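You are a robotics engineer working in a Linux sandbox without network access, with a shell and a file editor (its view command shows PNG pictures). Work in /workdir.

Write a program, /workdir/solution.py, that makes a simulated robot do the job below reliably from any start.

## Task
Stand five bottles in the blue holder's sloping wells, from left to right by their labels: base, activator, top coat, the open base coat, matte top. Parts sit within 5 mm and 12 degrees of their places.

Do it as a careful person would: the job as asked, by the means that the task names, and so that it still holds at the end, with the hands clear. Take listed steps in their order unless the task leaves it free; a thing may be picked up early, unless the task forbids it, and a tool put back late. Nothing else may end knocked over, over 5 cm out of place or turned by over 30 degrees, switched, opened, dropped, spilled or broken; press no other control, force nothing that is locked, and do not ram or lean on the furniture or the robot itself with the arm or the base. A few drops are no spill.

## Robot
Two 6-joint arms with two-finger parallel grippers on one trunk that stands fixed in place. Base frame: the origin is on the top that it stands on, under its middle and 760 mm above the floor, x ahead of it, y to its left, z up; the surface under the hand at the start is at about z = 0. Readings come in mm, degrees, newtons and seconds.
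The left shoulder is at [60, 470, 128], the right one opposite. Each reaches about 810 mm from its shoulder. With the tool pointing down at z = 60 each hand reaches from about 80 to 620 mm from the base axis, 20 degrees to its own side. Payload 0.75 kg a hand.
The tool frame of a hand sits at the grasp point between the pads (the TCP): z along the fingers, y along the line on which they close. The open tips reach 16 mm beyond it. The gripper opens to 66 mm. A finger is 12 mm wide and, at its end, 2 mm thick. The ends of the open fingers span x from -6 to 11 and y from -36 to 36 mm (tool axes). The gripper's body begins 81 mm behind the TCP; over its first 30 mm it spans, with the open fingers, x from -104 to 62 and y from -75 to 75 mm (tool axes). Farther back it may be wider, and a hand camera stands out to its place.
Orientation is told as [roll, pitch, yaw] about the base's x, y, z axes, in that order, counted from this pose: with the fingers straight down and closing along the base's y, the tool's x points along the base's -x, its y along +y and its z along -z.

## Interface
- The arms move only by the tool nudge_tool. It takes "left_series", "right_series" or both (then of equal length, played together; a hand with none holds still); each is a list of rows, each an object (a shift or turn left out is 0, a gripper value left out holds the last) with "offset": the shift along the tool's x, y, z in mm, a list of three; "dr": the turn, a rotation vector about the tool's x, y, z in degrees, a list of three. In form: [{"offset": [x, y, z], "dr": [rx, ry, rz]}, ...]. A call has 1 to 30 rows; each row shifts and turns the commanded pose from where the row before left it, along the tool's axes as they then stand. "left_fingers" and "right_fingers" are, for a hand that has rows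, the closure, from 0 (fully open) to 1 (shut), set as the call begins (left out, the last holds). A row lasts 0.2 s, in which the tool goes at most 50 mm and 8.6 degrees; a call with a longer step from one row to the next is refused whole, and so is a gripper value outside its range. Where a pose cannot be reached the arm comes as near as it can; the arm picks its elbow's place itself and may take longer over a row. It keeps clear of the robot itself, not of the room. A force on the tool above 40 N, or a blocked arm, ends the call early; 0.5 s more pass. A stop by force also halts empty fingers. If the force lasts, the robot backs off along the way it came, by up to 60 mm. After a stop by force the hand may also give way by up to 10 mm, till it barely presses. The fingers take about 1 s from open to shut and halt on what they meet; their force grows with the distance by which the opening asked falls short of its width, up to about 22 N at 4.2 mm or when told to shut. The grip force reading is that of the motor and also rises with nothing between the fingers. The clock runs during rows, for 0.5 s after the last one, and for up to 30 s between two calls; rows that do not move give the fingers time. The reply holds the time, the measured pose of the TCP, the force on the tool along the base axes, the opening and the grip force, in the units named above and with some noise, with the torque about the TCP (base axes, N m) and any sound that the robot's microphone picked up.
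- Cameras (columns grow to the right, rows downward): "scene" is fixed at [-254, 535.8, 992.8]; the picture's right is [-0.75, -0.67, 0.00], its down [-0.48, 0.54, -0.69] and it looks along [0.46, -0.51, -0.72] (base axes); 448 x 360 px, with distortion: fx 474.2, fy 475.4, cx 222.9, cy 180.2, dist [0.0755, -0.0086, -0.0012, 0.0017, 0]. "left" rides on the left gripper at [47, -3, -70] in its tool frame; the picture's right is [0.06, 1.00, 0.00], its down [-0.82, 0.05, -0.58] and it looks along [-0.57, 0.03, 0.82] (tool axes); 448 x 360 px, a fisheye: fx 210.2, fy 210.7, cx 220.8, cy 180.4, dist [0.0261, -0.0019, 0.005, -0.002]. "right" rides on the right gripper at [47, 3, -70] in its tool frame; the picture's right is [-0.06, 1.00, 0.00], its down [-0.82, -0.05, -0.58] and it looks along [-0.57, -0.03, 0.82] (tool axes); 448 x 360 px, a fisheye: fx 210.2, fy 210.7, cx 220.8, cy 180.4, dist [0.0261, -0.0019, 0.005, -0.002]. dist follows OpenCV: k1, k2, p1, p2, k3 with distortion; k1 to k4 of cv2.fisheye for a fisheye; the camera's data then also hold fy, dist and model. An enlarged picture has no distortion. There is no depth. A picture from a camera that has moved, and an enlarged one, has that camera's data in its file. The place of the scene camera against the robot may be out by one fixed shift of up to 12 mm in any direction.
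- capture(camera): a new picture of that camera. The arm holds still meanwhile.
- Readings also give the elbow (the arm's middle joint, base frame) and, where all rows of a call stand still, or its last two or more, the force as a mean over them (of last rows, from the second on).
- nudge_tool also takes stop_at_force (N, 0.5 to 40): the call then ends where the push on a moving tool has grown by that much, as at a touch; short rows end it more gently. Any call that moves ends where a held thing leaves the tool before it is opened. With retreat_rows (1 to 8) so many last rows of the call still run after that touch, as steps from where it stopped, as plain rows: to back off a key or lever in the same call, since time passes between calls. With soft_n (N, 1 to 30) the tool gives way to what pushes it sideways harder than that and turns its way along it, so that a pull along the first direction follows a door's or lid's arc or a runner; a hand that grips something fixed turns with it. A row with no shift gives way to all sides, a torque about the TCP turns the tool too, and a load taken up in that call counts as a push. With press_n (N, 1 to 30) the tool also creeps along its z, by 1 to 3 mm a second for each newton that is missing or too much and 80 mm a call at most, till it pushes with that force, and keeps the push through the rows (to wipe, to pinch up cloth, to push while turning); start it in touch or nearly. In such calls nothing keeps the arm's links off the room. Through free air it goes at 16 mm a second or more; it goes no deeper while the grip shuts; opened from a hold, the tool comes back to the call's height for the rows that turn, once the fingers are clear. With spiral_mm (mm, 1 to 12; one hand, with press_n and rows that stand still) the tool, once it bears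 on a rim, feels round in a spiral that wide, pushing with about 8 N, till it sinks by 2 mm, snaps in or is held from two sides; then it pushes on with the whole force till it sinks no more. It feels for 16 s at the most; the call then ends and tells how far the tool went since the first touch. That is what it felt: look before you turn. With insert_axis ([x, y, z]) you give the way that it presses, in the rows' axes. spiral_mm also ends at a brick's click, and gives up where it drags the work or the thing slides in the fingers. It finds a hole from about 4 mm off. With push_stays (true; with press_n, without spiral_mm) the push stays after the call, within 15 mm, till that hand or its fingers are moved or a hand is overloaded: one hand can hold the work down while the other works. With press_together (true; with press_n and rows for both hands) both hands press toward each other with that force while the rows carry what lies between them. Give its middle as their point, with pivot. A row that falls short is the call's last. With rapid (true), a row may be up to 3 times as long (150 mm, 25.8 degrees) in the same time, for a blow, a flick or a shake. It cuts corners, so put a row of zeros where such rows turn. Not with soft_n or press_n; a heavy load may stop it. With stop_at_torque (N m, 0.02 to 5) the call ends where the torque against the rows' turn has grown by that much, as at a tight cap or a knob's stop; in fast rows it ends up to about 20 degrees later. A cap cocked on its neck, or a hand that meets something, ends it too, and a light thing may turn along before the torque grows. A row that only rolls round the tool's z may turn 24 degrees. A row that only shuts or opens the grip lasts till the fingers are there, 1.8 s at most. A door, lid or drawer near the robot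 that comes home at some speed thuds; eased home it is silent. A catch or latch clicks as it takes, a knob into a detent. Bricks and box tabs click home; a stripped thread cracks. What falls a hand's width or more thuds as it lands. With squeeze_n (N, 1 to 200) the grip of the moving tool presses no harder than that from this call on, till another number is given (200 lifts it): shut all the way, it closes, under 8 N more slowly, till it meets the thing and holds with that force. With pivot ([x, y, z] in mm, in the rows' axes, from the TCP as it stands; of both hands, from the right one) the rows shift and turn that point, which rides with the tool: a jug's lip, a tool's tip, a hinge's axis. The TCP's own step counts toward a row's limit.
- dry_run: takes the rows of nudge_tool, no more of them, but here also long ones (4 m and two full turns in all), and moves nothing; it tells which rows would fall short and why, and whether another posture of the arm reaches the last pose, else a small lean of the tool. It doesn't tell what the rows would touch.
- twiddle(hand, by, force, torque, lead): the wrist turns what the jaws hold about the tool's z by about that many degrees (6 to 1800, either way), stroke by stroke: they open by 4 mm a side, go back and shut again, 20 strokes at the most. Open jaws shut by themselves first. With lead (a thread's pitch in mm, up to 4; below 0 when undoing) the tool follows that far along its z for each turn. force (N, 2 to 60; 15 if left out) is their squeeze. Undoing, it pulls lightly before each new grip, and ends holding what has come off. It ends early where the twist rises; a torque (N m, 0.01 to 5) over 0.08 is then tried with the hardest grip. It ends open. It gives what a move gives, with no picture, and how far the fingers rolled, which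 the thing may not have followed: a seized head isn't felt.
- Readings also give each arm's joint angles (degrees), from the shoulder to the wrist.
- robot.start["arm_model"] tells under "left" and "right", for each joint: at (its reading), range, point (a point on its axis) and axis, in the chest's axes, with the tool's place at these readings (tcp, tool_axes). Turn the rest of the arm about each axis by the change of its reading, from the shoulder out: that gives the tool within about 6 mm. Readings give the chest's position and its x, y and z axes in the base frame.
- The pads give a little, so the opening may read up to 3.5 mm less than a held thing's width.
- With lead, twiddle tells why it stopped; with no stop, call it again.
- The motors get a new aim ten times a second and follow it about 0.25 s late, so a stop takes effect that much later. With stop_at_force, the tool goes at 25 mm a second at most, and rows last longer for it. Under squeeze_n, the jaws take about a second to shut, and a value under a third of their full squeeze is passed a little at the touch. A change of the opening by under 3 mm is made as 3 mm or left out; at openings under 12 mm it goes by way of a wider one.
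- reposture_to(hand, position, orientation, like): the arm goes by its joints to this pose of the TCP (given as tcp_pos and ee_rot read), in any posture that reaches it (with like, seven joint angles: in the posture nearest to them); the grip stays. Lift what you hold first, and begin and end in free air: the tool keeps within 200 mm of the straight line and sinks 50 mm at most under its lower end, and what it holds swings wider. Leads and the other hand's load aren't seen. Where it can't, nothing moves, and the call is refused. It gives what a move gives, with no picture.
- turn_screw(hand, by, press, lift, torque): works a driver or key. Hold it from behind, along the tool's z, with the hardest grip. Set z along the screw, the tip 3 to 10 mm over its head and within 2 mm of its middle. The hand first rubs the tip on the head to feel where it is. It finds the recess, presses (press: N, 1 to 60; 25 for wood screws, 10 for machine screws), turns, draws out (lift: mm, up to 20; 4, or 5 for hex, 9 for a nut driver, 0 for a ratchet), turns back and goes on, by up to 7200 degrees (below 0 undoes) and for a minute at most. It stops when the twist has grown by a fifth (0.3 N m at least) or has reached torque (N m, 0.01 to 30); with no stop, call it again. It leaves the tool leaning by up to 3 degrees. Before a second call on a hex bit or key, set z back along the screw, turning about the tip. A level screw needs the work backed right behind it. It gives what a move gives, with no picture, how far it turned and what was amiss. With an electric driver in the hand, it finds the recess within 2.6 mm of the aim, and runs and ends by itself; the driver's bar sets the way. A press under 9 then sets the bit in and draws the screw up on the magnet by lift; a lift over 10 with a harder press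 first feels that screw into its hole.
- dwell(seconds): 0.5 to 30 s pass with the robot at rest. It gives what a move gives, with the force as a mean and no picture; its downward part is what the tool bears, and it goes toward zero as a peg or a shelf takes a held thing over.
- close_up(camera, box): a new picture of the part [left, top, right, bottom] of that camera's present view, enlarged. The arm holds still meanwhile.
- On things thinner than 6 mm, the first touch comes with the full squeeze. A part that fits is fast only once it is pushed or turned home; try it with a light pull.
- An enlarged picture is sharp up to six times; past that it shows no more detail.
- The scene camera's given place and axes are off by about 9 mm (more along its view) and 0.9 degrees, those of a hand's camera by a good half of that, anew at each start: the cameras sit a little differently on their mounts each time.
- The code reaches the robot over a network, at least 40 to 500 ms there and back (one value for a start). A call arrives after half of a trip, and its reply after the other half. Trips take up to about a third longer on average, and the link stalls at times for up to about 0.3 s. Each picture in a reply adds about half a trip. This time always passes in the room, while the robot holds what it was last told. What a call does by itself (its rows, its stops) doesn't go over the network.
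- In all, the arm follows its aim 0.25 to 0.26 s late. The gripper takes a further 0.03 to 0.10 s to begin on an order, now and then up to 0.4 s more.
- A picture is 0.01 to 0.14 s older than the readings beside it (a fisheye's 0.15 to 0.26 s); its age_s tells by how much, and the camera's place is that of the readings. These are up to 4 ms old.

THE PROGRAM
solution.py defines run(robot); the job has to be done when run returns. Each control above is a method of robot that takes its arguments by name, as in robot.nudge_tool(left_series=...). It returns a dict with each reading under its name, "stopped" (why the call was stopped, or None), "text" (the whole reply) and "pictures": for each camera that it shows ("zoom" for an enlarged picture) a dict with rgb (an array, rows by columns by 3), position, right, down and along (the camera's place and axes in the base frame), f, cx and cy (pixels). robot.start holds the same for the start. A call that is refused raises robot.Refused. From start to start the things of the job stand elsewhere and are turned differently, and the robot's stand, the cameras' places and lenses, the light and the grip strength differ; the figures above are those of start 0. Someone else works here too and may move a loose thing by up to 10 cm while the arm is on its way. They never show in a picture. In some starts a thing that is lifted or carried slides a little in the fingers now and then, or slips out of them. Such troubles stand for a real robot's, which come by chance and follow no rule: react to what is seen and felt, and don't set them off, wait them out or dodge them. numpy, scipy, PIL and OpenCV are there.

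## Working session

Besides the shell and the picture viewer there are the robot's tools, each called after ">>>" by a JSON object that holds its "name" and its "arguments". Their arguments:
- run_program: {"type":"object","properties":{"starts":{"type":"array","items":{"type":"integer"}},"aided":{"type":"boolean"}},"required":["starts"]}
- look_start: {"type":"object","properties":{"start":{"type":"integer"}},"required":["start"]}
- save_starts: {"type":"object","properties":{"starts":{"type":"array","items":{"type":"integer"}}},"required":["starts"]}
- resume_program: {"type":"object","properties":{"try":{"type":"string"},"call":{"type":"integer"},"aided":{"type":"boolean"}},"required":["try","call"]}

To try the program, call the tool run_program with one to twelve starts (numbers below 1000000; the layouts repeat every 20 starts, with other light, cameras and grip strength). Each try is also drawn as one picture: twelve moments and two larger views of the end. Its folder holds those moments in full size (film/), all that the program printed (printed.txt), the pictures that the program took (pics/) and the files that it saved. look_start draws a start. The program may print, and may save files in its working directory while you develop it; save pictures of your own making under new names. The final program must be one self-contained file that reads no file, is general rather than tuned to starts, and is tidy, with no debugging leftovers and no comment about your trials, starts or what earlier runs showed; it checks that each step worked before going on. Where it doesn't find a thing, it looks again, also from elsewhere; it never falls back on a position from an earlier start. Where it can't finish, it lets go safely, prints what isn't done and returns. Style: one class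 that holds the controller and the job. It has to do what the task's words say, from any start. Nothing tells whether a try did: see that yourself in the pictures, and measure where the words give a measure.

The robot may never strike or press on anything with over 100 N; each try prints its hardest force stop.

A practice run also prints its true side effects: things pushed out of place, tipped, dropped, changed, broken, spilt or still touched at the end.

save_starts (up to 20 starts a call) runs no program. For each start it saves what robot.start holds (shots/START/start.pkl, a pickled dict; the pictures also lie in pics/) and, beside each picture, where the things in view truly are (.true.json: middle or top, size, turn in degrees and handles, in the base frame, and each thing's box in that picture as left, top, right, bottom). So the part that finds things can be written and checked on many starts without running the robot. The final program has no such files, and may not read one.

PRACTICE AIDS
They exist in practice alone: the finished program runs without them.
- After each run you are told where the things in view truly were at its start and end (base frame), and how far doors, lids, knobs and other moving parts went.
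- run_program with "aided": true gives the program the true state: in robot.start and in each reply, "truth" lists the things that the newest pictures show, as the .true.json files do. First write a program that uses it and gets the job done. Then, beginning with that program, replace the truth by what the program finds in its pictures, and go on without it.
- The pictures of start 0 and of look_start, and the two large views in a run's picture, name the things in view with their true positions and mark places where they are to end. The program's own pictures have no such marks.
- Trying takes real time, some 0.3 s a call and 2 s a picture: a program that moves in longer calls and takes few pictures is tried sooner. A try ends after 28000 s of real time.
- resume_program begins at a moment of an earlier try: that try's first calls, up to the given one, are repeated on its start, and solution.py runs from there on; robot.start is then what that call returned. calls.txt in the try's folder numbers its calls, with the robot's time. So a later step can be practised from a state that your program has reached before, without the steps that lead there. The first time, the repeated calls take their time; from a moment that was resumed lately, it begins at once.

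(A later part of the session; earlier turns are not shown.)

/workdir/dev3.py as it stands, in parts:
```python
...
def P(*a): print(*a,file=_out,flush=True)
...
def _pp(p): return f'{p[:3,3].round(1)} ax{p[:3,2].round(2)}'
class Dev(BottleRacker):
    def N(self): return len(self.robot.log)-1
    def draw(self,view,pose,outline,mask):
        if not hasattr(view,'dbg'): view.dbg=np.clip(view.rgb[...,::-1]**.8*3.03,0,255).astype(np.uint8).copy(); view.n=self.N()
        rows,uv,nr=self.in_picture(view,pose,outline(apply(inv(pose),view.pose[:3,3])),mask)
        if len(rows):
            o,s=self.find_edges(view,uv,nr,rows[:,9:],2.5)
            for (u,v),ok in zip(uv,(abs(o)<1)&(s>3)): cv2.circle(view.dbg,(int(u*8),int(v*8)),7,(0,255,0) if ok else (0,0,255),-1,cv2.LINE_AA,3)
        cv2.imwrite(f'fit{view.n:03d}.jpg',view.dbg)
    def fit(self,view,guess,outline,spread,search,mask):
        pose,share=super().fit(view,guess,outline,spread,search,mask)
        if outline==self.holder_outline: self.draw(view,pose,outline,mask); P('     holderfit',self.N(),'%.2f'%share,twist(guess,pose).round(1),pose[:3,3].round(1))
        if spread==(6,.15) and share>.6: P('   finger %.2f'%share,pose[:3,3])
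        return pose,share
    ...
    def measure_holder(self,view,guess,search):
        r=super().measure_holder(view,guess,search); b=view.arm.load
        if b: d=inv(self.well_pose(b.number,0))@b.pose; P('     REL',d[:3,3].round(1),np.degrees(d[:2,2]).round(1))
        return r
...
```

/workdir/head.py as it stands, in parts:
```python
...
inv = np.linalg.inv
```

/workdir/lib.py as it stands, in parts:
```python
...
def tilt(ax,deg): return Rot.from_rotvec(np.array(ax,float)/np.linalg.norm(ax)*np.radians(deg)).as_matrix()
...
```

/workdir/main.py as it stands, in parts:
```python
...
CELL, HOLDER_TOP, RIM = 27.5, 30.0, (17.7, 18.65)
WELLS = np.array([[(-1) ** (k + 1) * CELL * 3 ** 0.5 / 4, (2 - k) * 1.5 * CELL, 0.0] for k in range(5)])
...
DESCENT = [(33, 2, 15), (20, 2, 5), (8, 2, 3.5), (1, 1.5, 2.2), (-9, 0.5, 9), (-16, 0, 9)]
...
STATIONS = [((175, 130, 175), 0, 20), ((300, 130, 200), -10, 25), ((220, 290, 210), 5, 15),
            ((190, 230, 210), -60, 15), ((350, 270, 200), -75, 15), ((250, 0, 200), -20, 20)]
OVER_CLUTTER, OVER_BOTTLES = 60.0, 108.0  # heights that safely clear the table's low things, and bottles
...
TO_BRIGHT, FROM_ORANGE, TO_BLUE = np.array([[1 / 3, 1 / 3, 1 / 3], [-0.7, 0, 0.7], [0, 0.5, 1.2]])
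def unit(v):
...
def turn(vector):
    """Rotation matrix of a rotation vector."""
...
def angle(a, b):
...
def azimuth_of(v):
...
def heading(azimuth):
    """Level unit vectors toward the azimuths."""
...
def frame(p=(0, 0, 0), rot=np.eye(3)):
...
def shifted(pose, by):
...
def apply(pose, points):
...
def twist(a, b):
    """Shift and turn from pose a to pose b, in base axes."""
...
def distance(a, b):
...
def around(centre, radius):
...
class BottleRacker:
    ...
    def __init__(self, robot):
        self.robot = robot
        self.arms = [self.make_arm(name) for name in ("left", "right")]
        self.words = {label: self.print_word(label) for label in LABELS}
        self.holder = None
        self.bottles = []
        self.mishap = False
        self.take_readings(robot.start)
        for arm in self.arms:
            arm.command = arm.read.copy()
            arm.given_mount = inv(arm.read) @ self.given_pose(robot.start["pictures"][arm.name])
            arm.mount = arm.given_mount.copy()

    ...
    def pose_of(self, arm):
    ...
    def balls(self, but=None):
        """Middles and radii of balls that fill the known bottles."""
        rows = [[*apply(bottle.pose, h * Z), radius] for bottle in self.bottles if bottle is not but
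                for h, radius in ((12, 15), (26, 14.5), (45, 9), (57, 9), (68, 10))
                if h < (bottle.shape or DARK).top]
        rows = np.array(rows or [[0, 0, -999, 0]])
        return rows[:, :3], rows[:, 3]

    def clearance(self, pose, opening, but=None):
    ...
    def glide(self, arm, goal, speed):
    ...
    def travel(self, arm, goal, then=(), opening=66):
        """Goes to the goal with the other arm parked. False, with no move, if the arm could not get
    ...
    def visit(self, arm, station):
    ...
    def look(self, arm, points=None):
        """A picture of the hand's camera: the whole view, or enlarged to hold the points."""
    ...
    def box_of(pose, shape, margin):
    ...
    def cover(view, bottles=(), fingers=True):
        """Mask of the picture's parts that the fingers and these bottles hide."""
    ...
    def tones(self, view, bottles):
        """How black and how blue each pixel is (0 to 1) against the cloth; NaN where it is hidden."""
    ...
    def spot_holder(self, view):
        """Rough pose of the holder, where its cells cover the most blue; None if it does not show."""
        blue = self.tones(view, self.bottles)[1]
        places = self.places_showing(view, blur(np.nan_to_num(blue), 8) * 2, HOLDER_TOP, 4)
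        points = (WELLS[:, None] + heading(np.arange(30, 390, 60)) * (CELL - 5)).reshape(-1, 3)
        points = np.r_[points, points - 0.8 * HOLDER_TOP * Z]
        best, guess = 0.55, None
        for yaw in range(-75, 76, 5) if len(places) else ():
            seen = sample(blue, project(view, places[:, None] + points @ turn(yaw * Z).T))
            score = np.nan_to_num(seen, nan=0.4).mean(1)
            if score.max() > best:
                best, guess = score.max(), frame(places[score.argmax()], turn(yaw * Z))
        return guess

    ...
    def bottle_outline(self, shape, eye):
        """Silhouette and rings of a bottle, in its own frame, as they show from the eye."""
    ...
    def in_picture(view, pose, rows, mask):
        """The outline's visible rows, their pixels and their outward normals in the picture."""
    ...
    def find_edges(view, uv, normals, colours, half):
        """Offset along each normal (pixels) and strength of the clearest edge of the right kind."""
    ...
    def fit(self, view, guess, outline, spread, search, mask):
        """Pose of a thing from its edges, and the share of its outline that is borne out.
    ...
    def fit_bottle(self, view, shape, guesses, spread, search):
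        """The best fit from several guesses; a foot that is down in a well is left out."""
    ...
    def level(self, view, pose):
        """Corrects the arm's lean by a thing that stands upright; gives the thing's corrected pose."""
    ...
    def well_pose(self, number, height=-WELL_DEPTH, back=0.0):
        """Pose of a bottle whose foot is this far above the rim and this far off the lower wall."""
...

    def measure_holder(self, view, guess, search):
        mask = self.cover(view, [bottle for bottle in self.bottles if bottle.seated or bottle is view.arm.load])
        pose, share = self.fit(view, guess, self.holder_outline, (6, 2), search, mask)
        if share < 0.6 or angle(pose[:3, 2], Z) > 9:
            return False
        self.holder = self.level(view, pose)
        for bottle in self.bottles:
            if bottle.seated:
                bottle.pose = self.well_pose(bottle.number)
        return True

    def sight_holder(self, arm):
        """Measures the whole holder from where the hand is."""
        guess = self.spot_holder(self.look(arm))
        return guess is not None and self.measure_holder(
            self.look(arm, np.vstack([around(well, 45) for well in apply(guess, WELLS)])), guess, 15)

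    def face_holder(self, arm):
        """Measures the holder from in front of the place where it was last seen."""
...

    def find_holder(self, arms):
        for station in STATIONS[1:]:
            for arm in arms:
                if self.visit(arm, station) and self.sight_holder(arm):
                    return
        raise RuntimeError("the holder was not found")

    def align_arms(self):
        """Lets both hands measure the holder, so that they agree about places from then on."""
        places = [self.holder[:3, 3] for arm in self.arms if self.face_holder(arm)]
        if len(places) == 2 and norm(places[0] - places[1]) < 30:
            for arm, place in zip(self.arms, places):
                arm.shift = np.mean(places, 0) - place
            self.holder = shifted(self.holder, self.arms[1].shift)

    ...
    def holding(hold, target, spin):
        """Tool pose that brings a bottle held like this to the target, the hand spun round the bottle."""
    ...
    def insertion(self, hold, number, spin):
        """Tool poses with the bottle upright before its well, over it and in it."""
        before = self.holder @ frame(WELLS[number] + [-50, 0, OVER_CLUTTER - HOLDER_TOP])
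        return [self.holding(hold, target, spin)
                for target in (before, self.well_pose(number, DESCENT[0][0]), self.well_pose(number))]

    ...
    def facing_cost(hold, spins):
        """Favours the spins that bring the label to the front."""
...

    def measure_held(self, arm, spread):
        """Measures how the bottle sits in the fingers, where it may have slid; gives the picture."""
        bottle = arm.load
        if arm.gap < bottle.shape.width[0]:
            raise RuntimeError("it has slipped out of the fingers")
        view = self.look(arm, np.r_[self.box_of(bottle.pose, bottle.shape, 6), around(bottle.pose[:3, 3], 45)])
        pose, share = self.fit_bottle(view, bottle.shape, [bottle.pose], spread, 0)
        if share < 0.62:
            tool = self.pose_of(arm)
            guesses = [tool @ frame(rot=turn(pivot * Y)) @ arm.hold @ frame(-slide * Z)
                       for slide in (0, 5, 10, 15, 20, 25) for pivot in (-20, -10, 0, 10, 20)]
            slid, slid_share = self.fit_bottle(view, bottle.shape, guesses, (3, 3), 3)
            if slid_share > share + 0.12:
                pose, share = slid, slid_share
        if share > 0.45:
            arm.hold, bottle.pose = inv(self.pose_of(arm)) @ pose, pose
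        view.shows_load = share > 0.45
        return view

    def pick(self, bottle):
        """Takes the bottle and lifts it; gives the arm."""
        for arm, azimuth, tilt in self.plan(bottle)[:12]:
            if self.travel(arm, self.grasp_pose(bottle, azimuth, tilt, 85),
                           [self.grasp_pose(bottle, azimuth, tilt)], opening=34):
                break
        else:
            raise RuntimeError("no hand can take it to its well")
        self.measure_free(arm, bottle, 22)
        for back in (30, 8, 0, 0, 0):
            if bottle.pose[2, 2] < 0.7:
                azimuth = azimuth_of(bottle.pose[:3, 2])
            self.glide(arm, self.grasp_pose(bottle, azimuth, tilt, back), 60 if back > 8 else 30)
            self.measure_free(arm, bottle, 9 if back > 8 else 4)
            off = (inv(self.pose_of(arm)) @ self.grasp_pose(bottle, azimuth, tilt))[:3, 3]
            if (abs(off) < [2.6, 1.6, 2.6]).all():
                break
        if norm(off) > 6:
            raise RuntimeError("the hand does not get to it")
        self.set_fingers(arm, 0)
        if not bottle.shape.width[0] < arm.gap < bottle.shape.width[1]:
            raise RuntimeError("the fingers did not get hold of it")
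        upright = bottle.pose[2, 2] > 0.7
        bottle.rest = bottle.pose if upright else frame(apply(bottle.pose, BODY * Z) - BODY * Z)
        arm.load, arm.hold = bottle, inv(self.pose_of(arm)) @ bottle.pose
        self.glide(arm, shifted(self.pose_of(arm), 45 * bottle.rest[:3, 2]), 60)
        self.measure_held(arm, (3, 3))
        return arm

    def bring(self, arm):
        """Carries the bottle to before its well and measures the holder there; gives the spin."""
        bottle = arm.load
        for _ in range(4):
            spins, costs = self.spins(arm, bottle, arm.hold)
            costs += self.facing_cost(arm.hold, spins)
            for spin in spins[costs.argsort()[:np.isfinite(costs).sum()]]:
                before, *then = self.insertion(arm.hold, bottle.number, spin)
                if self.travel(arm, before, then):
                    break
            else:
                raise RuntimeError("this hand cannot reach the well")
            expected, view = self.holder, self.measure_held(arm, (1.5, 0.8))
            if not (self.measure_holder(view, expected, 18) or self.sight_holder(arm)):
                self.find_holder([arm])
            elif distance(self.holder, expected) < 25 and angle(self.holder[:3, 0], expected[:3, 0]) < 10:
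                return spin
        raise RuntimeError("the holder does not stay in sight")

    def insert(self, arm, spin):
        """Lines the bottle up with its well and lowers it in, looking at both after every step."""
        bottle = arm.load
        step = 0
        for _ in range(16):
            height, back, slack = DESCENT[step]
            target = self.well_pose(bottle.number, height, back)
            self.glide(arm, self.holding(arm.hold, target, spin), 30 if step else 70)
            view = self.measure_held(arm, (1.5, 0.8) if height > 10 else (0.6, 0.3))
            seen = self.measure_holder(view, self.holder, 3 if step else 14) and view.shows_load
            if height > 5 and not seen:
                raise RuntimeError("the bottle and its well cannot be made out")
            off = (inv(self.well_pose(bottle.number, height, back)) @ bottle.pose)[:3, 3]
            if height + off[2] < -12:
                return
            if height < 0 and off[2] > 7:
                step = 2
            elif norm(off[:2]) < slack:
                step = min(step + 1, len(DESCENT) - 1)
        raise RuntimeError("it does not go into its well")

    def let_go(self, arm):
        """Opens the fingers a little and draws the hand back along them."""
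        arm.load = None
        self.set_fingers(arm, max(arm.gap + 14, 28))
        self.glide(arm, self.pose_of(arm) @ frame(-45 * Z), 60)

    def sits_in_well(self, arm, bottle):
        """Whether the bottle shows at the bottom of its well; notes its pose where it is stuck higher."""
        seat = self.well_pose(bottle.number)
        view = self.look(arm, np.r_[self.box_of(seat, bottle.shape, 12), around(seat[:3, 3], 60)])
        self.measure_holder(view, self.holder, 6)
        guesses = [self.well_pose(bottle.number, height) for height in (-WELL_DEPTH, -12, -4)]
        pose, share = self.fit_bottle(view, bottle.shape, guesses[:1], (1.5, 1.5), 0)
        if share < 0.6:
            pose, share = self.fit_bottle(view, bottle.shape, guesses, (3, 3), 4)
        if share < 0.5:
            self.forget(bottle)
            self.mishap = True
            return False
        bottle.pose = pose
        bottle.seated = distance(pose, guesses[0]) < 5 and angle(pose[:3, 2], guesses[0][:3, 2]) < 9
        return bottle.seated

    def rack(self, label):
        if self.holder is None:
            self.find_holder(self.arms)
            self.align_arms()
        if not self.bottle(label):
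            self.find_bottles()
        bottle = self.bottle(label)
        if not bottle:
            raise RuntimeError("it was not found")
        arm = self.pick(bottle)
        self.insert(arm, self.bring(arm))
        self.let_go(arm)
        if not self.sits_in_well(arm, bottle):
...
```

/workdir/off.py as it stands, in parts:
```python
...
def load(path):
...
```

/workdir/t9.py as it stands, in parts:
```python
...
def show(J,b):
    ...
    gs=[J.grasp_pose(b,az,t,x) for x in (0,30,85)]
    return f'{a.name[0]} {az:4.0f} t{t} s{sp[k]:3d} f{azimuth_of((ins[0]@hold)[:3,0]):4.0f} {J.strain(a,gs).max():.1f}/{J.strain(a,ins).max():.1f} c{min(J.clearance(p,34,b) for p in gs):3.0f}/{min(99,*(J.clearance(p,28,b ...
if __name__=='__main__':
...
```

View /workdir/v/a.png

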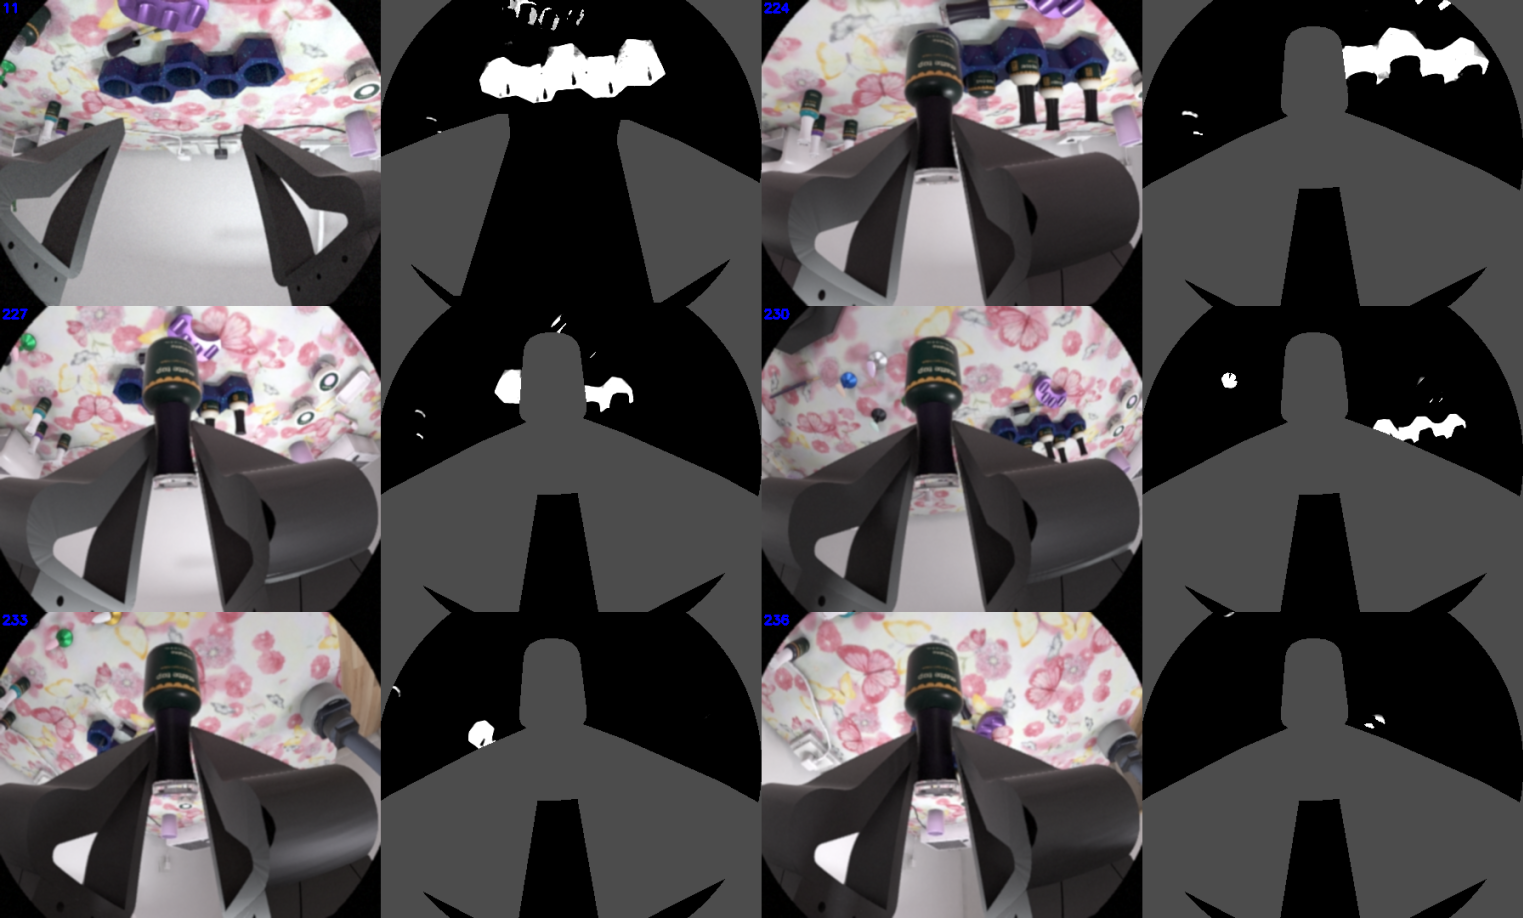

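```bash
cd /workdir && python3 - <<'E'
s=open('main.py').read()
def rep(a,b,n=1):
    global s
    assert s.count(a)==n,(a,s.count(a))
    s=s.replace(a,b)
def between(a,b,new):
    global s
    i=s.index(a); j=s.index(b,i); s=s[:i]+new+s[j:]
rep('''        blue = self.tones(view, self.bottles)[1]
''','''        blue = self.tones(view, [view.arm.load] * bool(view.arm.load))[1]
''')
rep('''        points = (WELLS[:, None] + heading(np.arange(30, 390, 60)) * (CELL - 5)).reshape(-1, 3)
''','''        taken = [bottle.number for bottle in self.bottles if bottle.seated]
        points = np.array([well + out * (CELL - 5) for number, well in enumerate(WELLS)
                           for out in heading(np.arange(30, 390, 60)) if out[0] < -0.1 or number not in taken])
''')
between("    def measure_holder(","    def sight_holder",'''    def measure_holder(self, view, guess, search):
        """Measures the holder near the guess; whether it showed. With no search it keeps its tilt."""
        hiding = [Record(pose=guess @ inv(self.holder) @ bottle.pose, shape=bottle.shape)
                  for bottle in self.bottles if bottle.seated] + [view.arm.load] * bool(view.arm.load)
        mask = self.cover(view, hiding)
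        fits = [self.fit(view, guess, self.holder_outline, (6, 1.5) if search else (2, 0.15), 2, mask)]
        fits += [self.fit(view, shifted(guess, depth * view.pose[:3, 2]), self.holder_outline, (6, 1.5), search, mask)
                 for depth in (-10, 0, 10) if search]
        pose, share = max(fits, key=lambda fit: fit[1])
        if share < (0.7 if search else 0.5) or angle(pose[:3, 2], Z) > 9:
            return False
        self.holder = self.level(view, pose)
        for bottle in self.bottles:
            if bottle.seated:
                bottle.pose = self.well_pose(bottle.number)
        return True

''')
between("    def find_holder(","    def align_arms",'''    def find_holder(self):
        """Looks for the holder from one station after another."""
        for station in STATIONS[1:]:
            for arm in self.arms:
                if self.visit(arm, station) and self.sight_holder(arm):
                    self.holder_found = True
                    return
        raise RuntimeError("the holder was not found")

''')
rep("arm.shift = np.mean(places, 0) - place\n            self.holder = shifted(self.holder, self.arms[1].shift)","arm.shift = arm.shift + np.mean(places, 0) - place\n            self.holder = frame(np.mean(places, 0), self.holder[:3, :3])")
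rep("        self.holder = None\n","        self.holder, self.holder_found = np.eye(4), False\n")
rep('''        if self.holder is None:
            self.find_holder(self.arms)
''','''        if not self.holder_found:
            self.find_holder()
''')
rep('''        """Tool poses with the bottle upright before its well, over it and in it."""
        before = self.holder @ frame(WELLS[number] + [-50, 0, OVER_CLUTTER - HOLDER_TOP])
        return [self.holding(hold, target, spin)
                for target in (before, self.well_pose(number, DESCENT[0][0]), self.well_pose(number))]''','''        """Tool poses with the bottle high over its well, lined up with it and in it."""
        over = self.well_pose(number, DESCENT[0][0])
        return [self.holding(hold, target, spin) for target in (shifted(over, [-15, 0, 35]), over, self.well_pose(number))]''')
between("    def measure_held(","    def pick(",'''    def look_at_load(self, arm):
        bottle = arm.load
        if arm.gap < bottle.shape.width[0]:
            raise RuntimeError("it has slipped out of the fingers")
        return self.look(arm, np.r_[self.box_of(bottle.pose, bottle.shape, 6), around(bottle.pose[:3, 3], 45)])

    def band_in_place(self, view, pose, shape):
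        """Whether the edge of a bottle's orange band shows within a mm of where the pose puts it."""
        eye = apply(inv(pose), view.pose[:3, 3])
        rows = self.bottle_outline(shape, eye)
        rows, uv, normals = self.in_picture(view, pose, rows[(rows[:, 9:] == FROM_ORANGE).all(1)], self.cover(view))
        if len(rows) < 8:
            return False
        pixels = view.fx / norm(eye - shape.band * Z)
        offsets, strength = self.find_edges(view, uv, normals, rows[:, 9:], 4 * pixels)
        return np.mean((abs(offsets) < 0.9 * pixels) & (strength > 6)) > 0.6

    def measure_held(self, view):
        """Measures how the bottle sits in the fingers, where it may have slid or swung."""
        arm = view.arm
        bottle, tool = arm.load, self.pose_of(arm)
        pose, share = self.fit_bottle(view, bottle.shape, [bottle.pose], (2, 0.7), 0)
        if share < 0.8 or not self.band_in_place(view, pose, bottle.shape):
            guesses = [tool @ frame(7 * Z, turn(pivot * Y)) @ frame(-7 * Z) @ arm.hold @ frame(-slide * Z)
                       for slide in range(-4, 25, 4) for pivot in (0, -10, 10, -20, 20, 32)]
            slid, slid_share = self.fit_bottle(view, bottle.shape, guesses, (3, 3), 2)
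            if slid_share > share + 0.1 or not self.band_in_place(view, pose, bottle.shape):
                pose, share = slid, slid_share
        if share < 0.5 or not self.band_in_place(view, pose, bottle.shape):
            raise RuntimeError("it cannot be made out in the fingers")
        arm.hold, bottle.pose = inv(tool) @ pose, pose

''')
rep("        self.measure_held(arm, (3, 3))\n","        self.measure_held(self.look_at_load(arm))\n")
between("    def bring(","    def let_go(",'''    def bring(self, arm):
        """Carries the bottle to high over its well and measures the holder there; gives the spin."""
        bottle = arm.load
        for _ in range(3):
            spins, costs = self.spins(arm, bottle, arm.hold)
            costs += self.facing_cost(arm.hold, spins)
            for spin in spins[costs.argsort()[:np.isfinite(costs).sum()]]:
                high, *then = self.insertion(arm.hold, bottle.number, spin)
                if self.travel(arm, high, then):
                    break
            else:
                raise RuntimeError("this hand cannot reach the well")
            expected, hold, view = self.holder, arm.hold, self.look_at_load(arm)
            if not self.band_in_place(view, bottle.pose, bottle.shape):
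                self.measure_held(view)
            view = self.look(arm, np.vstack([around(well, 40) for well in apply(self.holder, WELLS)]))
            if not (self.measure_holder(view, expected, 15) or self.sight_holder(arm)):
                break
            if (distance(self.holder, expected) < 25 and angle(self.holder[:3, 0], expected[:3, 0]) < 10
                    and distance(arm.hold, hold) < 8):
                return spin
        self.holder_found = False
        raise RuntimeError("the holder is not where it was")

    def insert(self, arm, spin):
        """Lines the bottle up with its well and lowers it in, looking at both after every step."""
        bottle, step = arm.load, 0
        for _ in range(18):
            height, back, slack = DESCENT[step]
            target = self.well_pose(bottle.number, height, back)
            self.glide(arm, self.holding(arm.hold, target, spin), 30 if step else 50)
            view = self.look_at_load(arm)
            steady = self.band_in_place(view, bottle.pose, bottle.shape)
            if step and not steady:
                step = 0
                continue
            if not steady:
                self.measure_held(view)
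            if not (self.measure_holder(view, self.holder, 0) and step
                    or height < 5 or self.measure_holder(view, self.holder, 8)):
                self.holder_found = False
                raise RuntimeError("its well cannot be made out")
            off = (inv(self.well_pose(bottle.number, height, back)) @ bottle.pose)[:3, 3]
            if height + off[2] < -12:
                return
            if height < 0 and off[2] > 7:
                step = 2
            elif norm(off[:2]) < slack:
                step = min(step + 1, len(DESCENT) - 1)
        raise RuntimeError("it does not go into its well")

''')
rep("        self.measure_holder(view, self.holder, 6)\n","        self.measure_holder(view, self.holder, 0)\n")
open('main.py','w').write(s)
s=open('dev3.py').read()
between("    def measure_held(","    def measure_holder",'''    def measure_held(self,view):
        arm=view.arm; h=arm.hold; super().measure_held(view); d=inv(h)@arm.hold; P('     hold',_hs(arm.hold))
        if norm(d[:3,3])>4: print('   SLID',arm.load.label,self.N(),d[:3,3].round(1),np.degrees(d[:2,2]).round(1)); P('   SLID',d[:3,3])
    def band_in_place(self,view,pose,shape):
        r=super().band_in_place(view,pose,shape)
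        if not r: P('     BAND OFF',self.N())
        return r
''')
rep("class Dev(","def _hs(h):\n    ax=h[:3,2]; t=-h[:3,3]; return np.array([np.degrees(np.arctan2(-ax[0],-ax[2])),np.degrees(np.arcsin(ax[1])),t@unit(np.cross(Y,ax)),t[1],t@ax]).round(1)\nclass Dev(")
rep("        if outline==self.holder_outline: self.draw(view,pose,outline,mask); P('     holderfit',self.N(),'%.2f'%share,twist(guess,pose).round(1),pose[:3,3].round(1))\n","        if outline==self.holder_outline: self.hf.append((share,pose,mask))\n")
between("        r=super().measure_holder(","        return r\n    def insert",'''        self.hf=[]; cam=view.pose; r=super().measure_holder(view,guess,search); b=view.arm.load
        share,pose,mask=max(self.hf,key=lambda f:f[0]); new=view.pose; view.pose=cam; self.draw(view,pose,self.holder_outline,mask); view.pose=new
        P('     holderfit',self.N(),' '.join('%.2f'%f[0] for f in self.hf),twist(guess,pose).round(1),self.holder[:3,3].round(1),*(lambda d:('REL',d[:3,3].round(1),np.degrees(d[:2,2]).round(1)))(inv(self.well_pose(b.number,0))@b.pose) if b else '')
''')
open('dev3.py','w').write(s)
s=open('t9.py').read()
rep("azimuth_of((ins[0]@hold)[:3,0])","azimuth_of((inv(J.well_pose(0))@ins[0]@hold)[:3,0])")
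open('t9.py','w').write(s)
E
python3 t9.py | awk 'NR==1||NR==5||NR==8||NR==11||NR==20'; cat main.py dev3.py > solution.py; python3 -c "import solution; print(solution.run)"
```

```text
 0 l   40 t36 s-16 f  11 0.0/0.0 c 13/46 | r   16 t48 s 32 f  -4 0.1/0.0 c 15/14 | r   40 t42 s  8 f   3 0.1/0.3 c 46/14 | r    8 t42 s 24 f  13 0.1/0.0 c 73/10 | r   24 t42 s-16 f   6 0.0/0.0 c120/16
 4 l   32 t42 s  0 f   5 0.0/0.0 c 20/44 | r   16 t42 s 24 f   2 0.0/0.0 c 45/12 | r   24 t42 s  8 f   5 0.0/0.0 c 22/14 | r    0 t42 s 24 f  21 0.0/0.0 c 63/10 | r   16 t42 s  0 f   4 0.0/0.0 c127/16
 7 l   16 t42 s -8 f  21 0.0/0.0 c 13/39 | l   16 t42 s 24 f   4 0.0/0.0 c 57/12 | l   40 t42 s  8 f  -3 0.0/0.0 c 38/14 | l    8 t42 s 16 f   1 0.0/0.6 c100/ 8 | l    0 t42 s -8 f  -3 0.0/0.0 c136/16
10 r   24 t42 s  8 f  20 0.0/0.0 c 32/54 | r   16 t42 s 24 f  -3 0.1/0.0 c 35/12 | r   24 t42 s  8 f  16 0.0/0.0 c 22/14 | r    0 t42 s 24 f  15 0.1/0.2 c 55/10 | r   16 t42 s  0 f  -1 0.0/0.0 c122/16
19 l   16 t42 s-24 f   0 0.0/0.0 c 17/56 | r   16 t42 s 24 f  -0 0.1/0.0 c 27/12 | r   24 t42 s  8 f  24 0.0/0.0 c 35/14 | r    0 t42 s 24 f  21 0.2/0.1 c 55/10 | r   24 t42 s -8 f  -0 0.1/0.0 c129/16
<function run at 0x7f91de5c13a0>
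```

>>> {"name": "run_program", "arguments": {"starts": [304,327,330]}}

```text
start 304: the program ran to its end; ended at 376 s after 250 calls; force stops 0; side effects: none; picture: runs/014_start304/film.png
truly, at the start (base frame, mm): dip base bottle middle [230.0, 68.0, 26.0], turned -53.0 degrees; activator bottle middle [217.0, -130.0, 26.0], turned -96.0 degrees; top coat bottle middle [307.0, 85.0, 26.0], turned -69.0 degrees; base coat gel bottle middle [294.0, -190.0, 26.0], turned -93.0 degrees; matte top coat bottle middle [213.0, -45.0, 26.0], turned -70.0 degrees; top coat brush cap middle [307.0, 85.0, 42.0], turned -69.0 degrees; dip base brush cap middle [230.0, 68.0, 42.0], turned -53.0 degrees; lilac powder lid middle [325.0, 175.0, 28.0], turned -75.0 degrees; white powder lid middle [415.0, 185.0, 28.0], turned -65.0 degrees; lilac powder jar middle [325.0, 175.0, 15.0], turned -75.0 degrees; white powder jar middle [415.0, 185.0, 15.0], turned -65.0 degrees; activator brush cap middle [217.0, -130.0, 42.0], turned -96.0 degrees; buffing block middle [235.0, 215.0, 13.0], turned -102.0 degrees; matte top coat brush cap middle [213.0, -45.0, 40.0], turned -70.0 degrees; gold-stand nail tip middle [236.0, -266.0, 36.0], turned -28.0 degrees; green-stand nail tip middle [311.0, -296.0, 36.0], turned -20.0 degrees
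truly, at the end (base frame, mm): dip base bottle middle [403.0, 32.0, 35.0], turned -93.0 degrees; activator bottle middle [426.0, -9.0, 35.0], turned -88.0 degrees; top coat bottle middle [402.0, -50.0, 35.0], turned -88.0 degrees; base coat gel bottle middle [426.0, -90.0, 35.0], turned -92.0 degrees; matte top coat bottle middle [403.0, -132.0, 35.0], turned -89.0 degrees; blue-stand nail tip middle [246.0, -385.0, 36.0], turned 5.0 degrees; silver-stand nail tip middle [229.0, -325.0, 36.0], turned -10.0 degrees; black-stand nail tip middle [326.0, -360.0, 36.0], turned 10.0 degrees; sanding bit middle [315.0, 391.0, 23.0], turned to 0.0 degrees (shut 0.0, open 360.0); gold-stand nail tip middle [236.0, -266.0, 36.0], turned -28.0 degrees; green-stand nail tip middle [311.0, -296.0, 36.0], turned -20.0 degrees; blue tip stand middle [245.0, -385.0, 18.0], turned 5.0 degrees; emery board middle [215.0, 380.0, 2.0], turned -87.0 degrees; silver tip stand middle [228.0, -325.0, 18.0], turned -10.0 degrees; black tip stand middle [325.0, -360.0, 18.0], turned 10.0 degrees; cordless nail drill middle [315.0, 470.0, 23.0], turned -90.0 degrees
truly, parts that move: sanding bit turns from 0 (shut) to 360 (open) degrees: 0 at the start, 0 to 0 on the way, 0 at the end; drill switch slides from 0 (shut) to 8 (open) mm: -0 at the start, -0 to -0 on the way, -0 at the end
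base coat: its well cannot be made out
    at call 166
All five bottles are in.

start 327: the program ran to its end; ended at 285 s after 210 calls; force stops 0; side effects: none; picture: runs/014_start327/film.png
truly, at the start (base frame, mm): dip base bottle middle [221.0, 181.0, 26.0], turned -45.0 degrees; activator bottle middle [206.0, 17.0, 26.0], turned -94.0 degrees; top coat bottle middle [314.0, 243.0, 26.0], turned -61.0 degrees; base coat gel bottle middle [264.0, -52.0, 26.0], turned -97.0 degrees; matte top coat bottle middle [212.0, 114.0, 26.0], turned -85.0 degrees; base coat gel brush cap middle [330.0, 32.0, 9.0], turned 11.0 degrees; green-stand nail tip middle [311.0, -146.0, 36.0], turned -20.0 degrees; activator brush cap middle [206.0, 17.0, 42.0], turned -94.0 degrees; teal marble ink brush cap middle [435.0, -165.0, 40.0], turned -115.0 degrees; gold-stand nail tip middle [236.0, -116.0, 36.0], turned -28.0 degrees; green tip stand middle [310.0, -145.0, 18.0], turned -20.0 degrees; glitter finger rest middle [319.0, 102.0, 11.0], turned -90.0 degrees; hexagon bottle holder middle [412.0, 100.0, 15.0], turned -90.0 degrees; teal marble ink bottle middle [435.0, -165.0, 26.0], turned -115.0 degrees; gold tip stand middle [235.0, -115.0, 18.0], turned -28.0 degrees; black-stand nail tip middle [326.0, -210.0, 36.0], turned 10.0 degrees
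truly, at the end (base frame, mm): dip base bottle middle [403.0, 183.0, 35.0], turned -64.0 degrees; activator bottle middle [426.0, 140.0, 35.0], turned -100.0 degrees; top coat bottle middle [402.0, 100.0, 35.0], turned -94.0 degrees; base coat gel bottle middle [426.0, 60.0, 35.0], turned -90.0 degrees; matte top coat bottle middle [403.0, 18.0, 35.0], turned -85.0 degrees; buffing block middle [235.0, 365.0, 13.0], turned -102.0 degrees; nail art brush middle [215.0, -356.0, 4.0], turned 86.0 degrees; lilac powder lid middle [325.0, 325.0, 28.0], turned -75.0 degrees; blue-stand nail tip middle [246.0, -235.0, 36.0], turned 5.0 degrees; lilac powder jar middle [325.0, 325.0, 15.0], turned -75.0 degrees; dip tray middle [325.0, 425.0, 8.0], turned -10.0 degrees; blue tip stand middle [245.0, -235.0, 18.0], turned 5.0 degrees; black-stand nail tip middle [326.0, -210.0, 36.0], turned 10.0 degrees; white powder lid middle [415.0, 335.0, 28.0], turned -65.0 degrees; silver-stand nail tip middle [229.0, -175.0, 36.0], turned -10.0 degrees; emery board middle [215.0, 530.0, 2.0], turned -87.0 degrees
   SLID activator 91 [  3.1   0.3 -21.7] [-2.2 -1.5]
All five bottles are in.

start 330: the program ran to its end; ended at 326 s after 218 calls; force stops 0; side effects: none; picture: runs/014_start330/film.png
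truly, at the start (base frame, mm): dip base bottle middle [219.0, 8.0, 26.0], turned -54.0 degrees; activator bottle middle [220.0, -162.0, 26.0], turned -101.0 degrees; top coat bottle middle [304.0, 49.0, 26.0], turned -58.0 degrees; base coat gel bottle middle [282.0, -220.0, 26.0], turned -99.0 degrees; matte top coat bottle middle [217.0, -88.0, 26.0], turned -75.0 degrees; top coat brush cap middle [304.0, 49.0, 42.0], turned -58.0 degrees; dip base brush cap middle [219.0, 8.0, 42.0], turned -54.0 degrees; lilac powder lid middle [325.0, 125.0, 28.0], turned -75.0 degrees; white powder lid middle [415.0, 135.0, 28.0], turned -65.0 degrees; teal marble ink brush cap middle [435.0, -365.0, 40.0], turned -115.0 degrees; lilac powder jar middle [325.0, 125.0, 15.0], turned -75.0 degrees; white powder jar middle [415.0, 135.0, 15.0], turned -65.0 degrees; matte top coat brush cap middle [217.0, -88.0, 40.0], turned -75.0 degrees; glitter finger rest middle [319.0, -98.0, 11.0], turned -90.0 degrees; hexagon bottle holder middle [412.0, -100.0, 15.0], turned -90.0 degrees; violet marble ink brush cap middle [500.0, -410.0, 40.0], turned -80.0 degrees
truly, at the end (base frame, mm): dip base bottle middle [404.0, -18.0, 35.0], turned -93.0 degrees; activator bottle middle [427.0, -59.0, 35.0], turned -84.0 degrees; top coat bottle middle [403.0, -100.0, 35.0], turned -75.0 degrees; base coat gel bottle middle [426.0, -140.0, 35.0], turned -81.0 degrees; matte top coat bottle middle [403.0, -182.0, 35.0], turned -92.0 degrees; silver-stand nail tip middle [229.0, -375.0, 36.0], turned -10.0 degrees; gold-stand nail tip middle [236.0, -316.0, 36.0], turned -28.0 degrees; blue-stand nail tip middle [246.0, -435.0, 36.0], turned 5.0 degrees; green-stand nail tip middle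 [311.0, -346.0, 36.0], turned -20.0 degrees; black-stand nail tip middle [326.0, -410.0, 36.0], turned 10.0 degrees; silver tip stand middle [228.0, -375.0, 18.0], turned -10.0 degrees; cordless nail drill middle [315.0, 420.0, 23.0], turned -90.0 degrees; emery board middle [215.0, 330.0, 2.0], turned -87.0 degrees; gold tip stand middle [235.0, -315.0, 18.0], turned -28.0 degrees; blue tip stand middle [245.0, -435.0, 18.0], turned 5.0 degrees; green tip stand middle [310.0, -345.0, 18.0], turned -20.0 degrees
truly, parts that move: drill switch slides from 0 (shut) to 8 (open) mm: -0 at the start, -0 to -0 on the way, -0 at the end; sanding bit turns from 0 (shut) to 360 (open) degrees: 0 at the start, 0 to 0 on the way, 0 at the end
All five bottles are in.
```

```bash
cd /workdir && cat > summ.py <<'E'
import sys,re,glob
for d in [x for p in sys.argv[1:] for x in sorted(glob.glob(f'runs/{p}'))]:
    print(d); out=''
    for l in open(d+'/dev.txt'):
        w=l.split()
        if l.startswith('=='): out+=f'\n {w[1][:3]}{w[2][:1] if len(w)>3 else ""}@{w[-1]} '
        elif w[0]=='plan': m=re.search(r"\[\('(\w)\w+', (-?\d+), (\d+)",l); out+='%s%s/%s '%m.groups() if m else 'NOPLAN '
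        elif w[0]=='insert': out+=f's{w[2]} '
        elif w[0]=='inspect': out+='i'
        elif w[0]=='holderfit':
            sh=max(map(float,re.findall(r'\d\.\d\d(?= )',l.split('[')[0])))
            m=re.search(r'REL \[([^\]]*)\]',l); out+=f'{sh*100:.0f}'+('(%.0f,%.0f,%.0f) '%tuple(map(float,m[1].split())) if m else ' ')
        elif w[0] in('FAILED','SLID','BAND','STOPPED','DRY'): out+=f'**{w[0]}{w[-1] if w[0] in("FAILED","BAND") else ""} '
    print(out.replace('-0,','0,').replace('-0)','0)')[1:])
E
python3 summ.py '014*'; R=runs/014_start304; grep holderfit $R/dev.txt | awk 'NF>20{print $2}' | tr '\n' ' '; grep -E "holderfit 16[3-6]" $R/dev.txt
```

```text
runs/014_start304
 bas@4 94 99 97 iiiiil32/42 97(-33,-4,64) s-8 84(-2,-1,28) 84(-1,-1,28) 80(-2,0,17) 83(-2,0,8) 90(-1,1,-1) 82(0,2,-12) 82(0,0,-15) 81 
 act@85 r16/42 94(-34,4,52) s24 67(-1,-2,33) 88(-1,-2,35) 82(2,-2,13) 75(0,0,6) 76(-1,0,0) 78(-1,0,-10) 77(0,0,-17) 60 
 topc@117 r24/42 95(-37,-1,56) s8 79(-2,-1,34) 83(-1,-1,35) 87(-2,-1,23) 79(-2,0,8) 76(-1,0,0) 75(-1,-1,-12) 73(0,0,-15) 66 
 basc@148 r0/36 92(-34,0,54) s24 68(-2,0,30) 68(-2,0,30) **FAILED166 
 basc@172 92 90 89 r-32/42 93(-31,0,53) s24 56(-1,-1,34) 76(-1,-1,34) 71(0,-4,16) 79(-3,0,8) 72(-1,0,0) 62(-2,2,-8) 53(0,0,-17) 67 
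 matt@217 r16/42 85(-35,4,60) s0 85(0,-1,31) 85(0,-2,31) 78(0,-1,20) 86(-1,2,7) 87(-2,0,-1) 82(0,0,-9) 81(0,0,-14) 67 
runs/014_start327
 bas@4 96 100 99 iiiiil8/42 99(-26,-3,65) s-8 83(-1,-1,33) 84(-1,-1,33) 86(-2,0,19) 83(-2,-1,8) 84(-3,-1,1) 81(-1,0,-8) 83(0,1,-15) 81 
 act@77 l24/42 **SLID 96(-30,-4,61) s16 65(-4,0,33) 77(-4,1,32) 74(-3,-2,19) 73(-1,-1,7) 78(-2,-2,4) 79(-2,1,-2) 81(-1,0,-9) 78(0,-1,-17) 67 
 topc@113 l40/42 96(-31,-6,60) s8 84(-1,0,34) 84(0,0,34) 92(-1,1,14) 85(-1,1,4) 87(-1,1,1) 79(-2,1,-12) 83(-1,0,-12) 83(0,-1,-17) 74 
 basc@146 l8/42 92(-27,-4,60) s16 64(-1,1,26) 81(-1,0,27) 70(-5,-1,22) 67(-3,0,9) 61(-2,0,1) 52(-2,0,-11) 54(0,0,-17) 64 
 matt@177 l-8/42 97(-33,-2,60) s-8 79(-1,-1,32) 80(-1,-2,32) 84(0,0,10) 85(-2,0,6) 91(-2,0,1) 83(-1,-1,-7) 84(0,1,-15) 70 
runs/014_start330
 bas@4 91 98 100 iiiiil16/42 94(-33,0,57) s-24 87(-3,-2,32) 89(-3,-2,32) 84(0,1,15) 88(-1,1,5) 86(-2,0,2) 87(0,-1,-8) 86(2,1,-18) 79 
 act@93 r8/42 89(-28,8,70) s24 72(-3,0,32) 84(-3,1,32) 86(-1,0,16) 84(-2,0,7) 82(-2,0,1) 78(0,0,-11) 68(0,0,-19) 60 
 topc@125 r24/42 97(-32,0,57) s8 84(-3,1,33) 86(-3,1,34) 86(-3,0,25) 83(-2,-1,9) 86(-2,0,1) 85(-2,1,-9) 78(0,0,-15) 77 
 basc@156 r0/42 93(-25,1,61) s24 57(-2,1,32) 81(-1,1,33) 72(-1,0,22) 68(-2,1,7) 59(-1,0,2) 56(0,-1,-12) 70 
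 matt@185 r16/42 89(-32,7,58) s0 77(-2,1,31) 86(-1,1,31) 77(-2,1,20) 88(-2,2,10) 86(-2,0,1) 80(-1,0,-8) 81(-1,0,-16) 72 
70 72 102 104 104 114 133 135 164 166 166 202 204 214 233 235 237 241 245      holderfit 164 0.30 0.83 0.92 0.92 [ 7.4 -5.4 -2.3 -2.9 -0.6 -0.7] [417.9 -46.4  34.4] REL [-33.6   0.2  54.4] [ 1.  -2.2]
     holderfit 166 0.68 [ 0.5  2.2  1.  -0.  -0.   0. ] [418.4 -44.1  35.4] REL [-1.5 -0.5 30.5] [ 0.1 -0.1]
     holderfit 166 0.68 0.27 0.68 0.23 [-0.2  0.  -1.3 -1.6 -1.   0.1] [418.4 -44.1  35.4] REL [-1.5 -0.5 30.5] [ 0.1 -0.1]
```

```bash
cd /workdir && R=runs/014_start304; python3 mont.py v/a.png 4 0.9 $R/fit164.jpg $R/fit166.jpg $R/fit233.jpg $R/fit210.jpg $R/fit214.jpg $R/fit102.jpg $R/fit117.jpg runs/014_start327/fit091.jpg runs/014_start327/fit106.jpg runs/014_start330/fit178.jpg runs/014_start330/fit182.jpg $R/fit217.jpg
```

```text
(no output)
```

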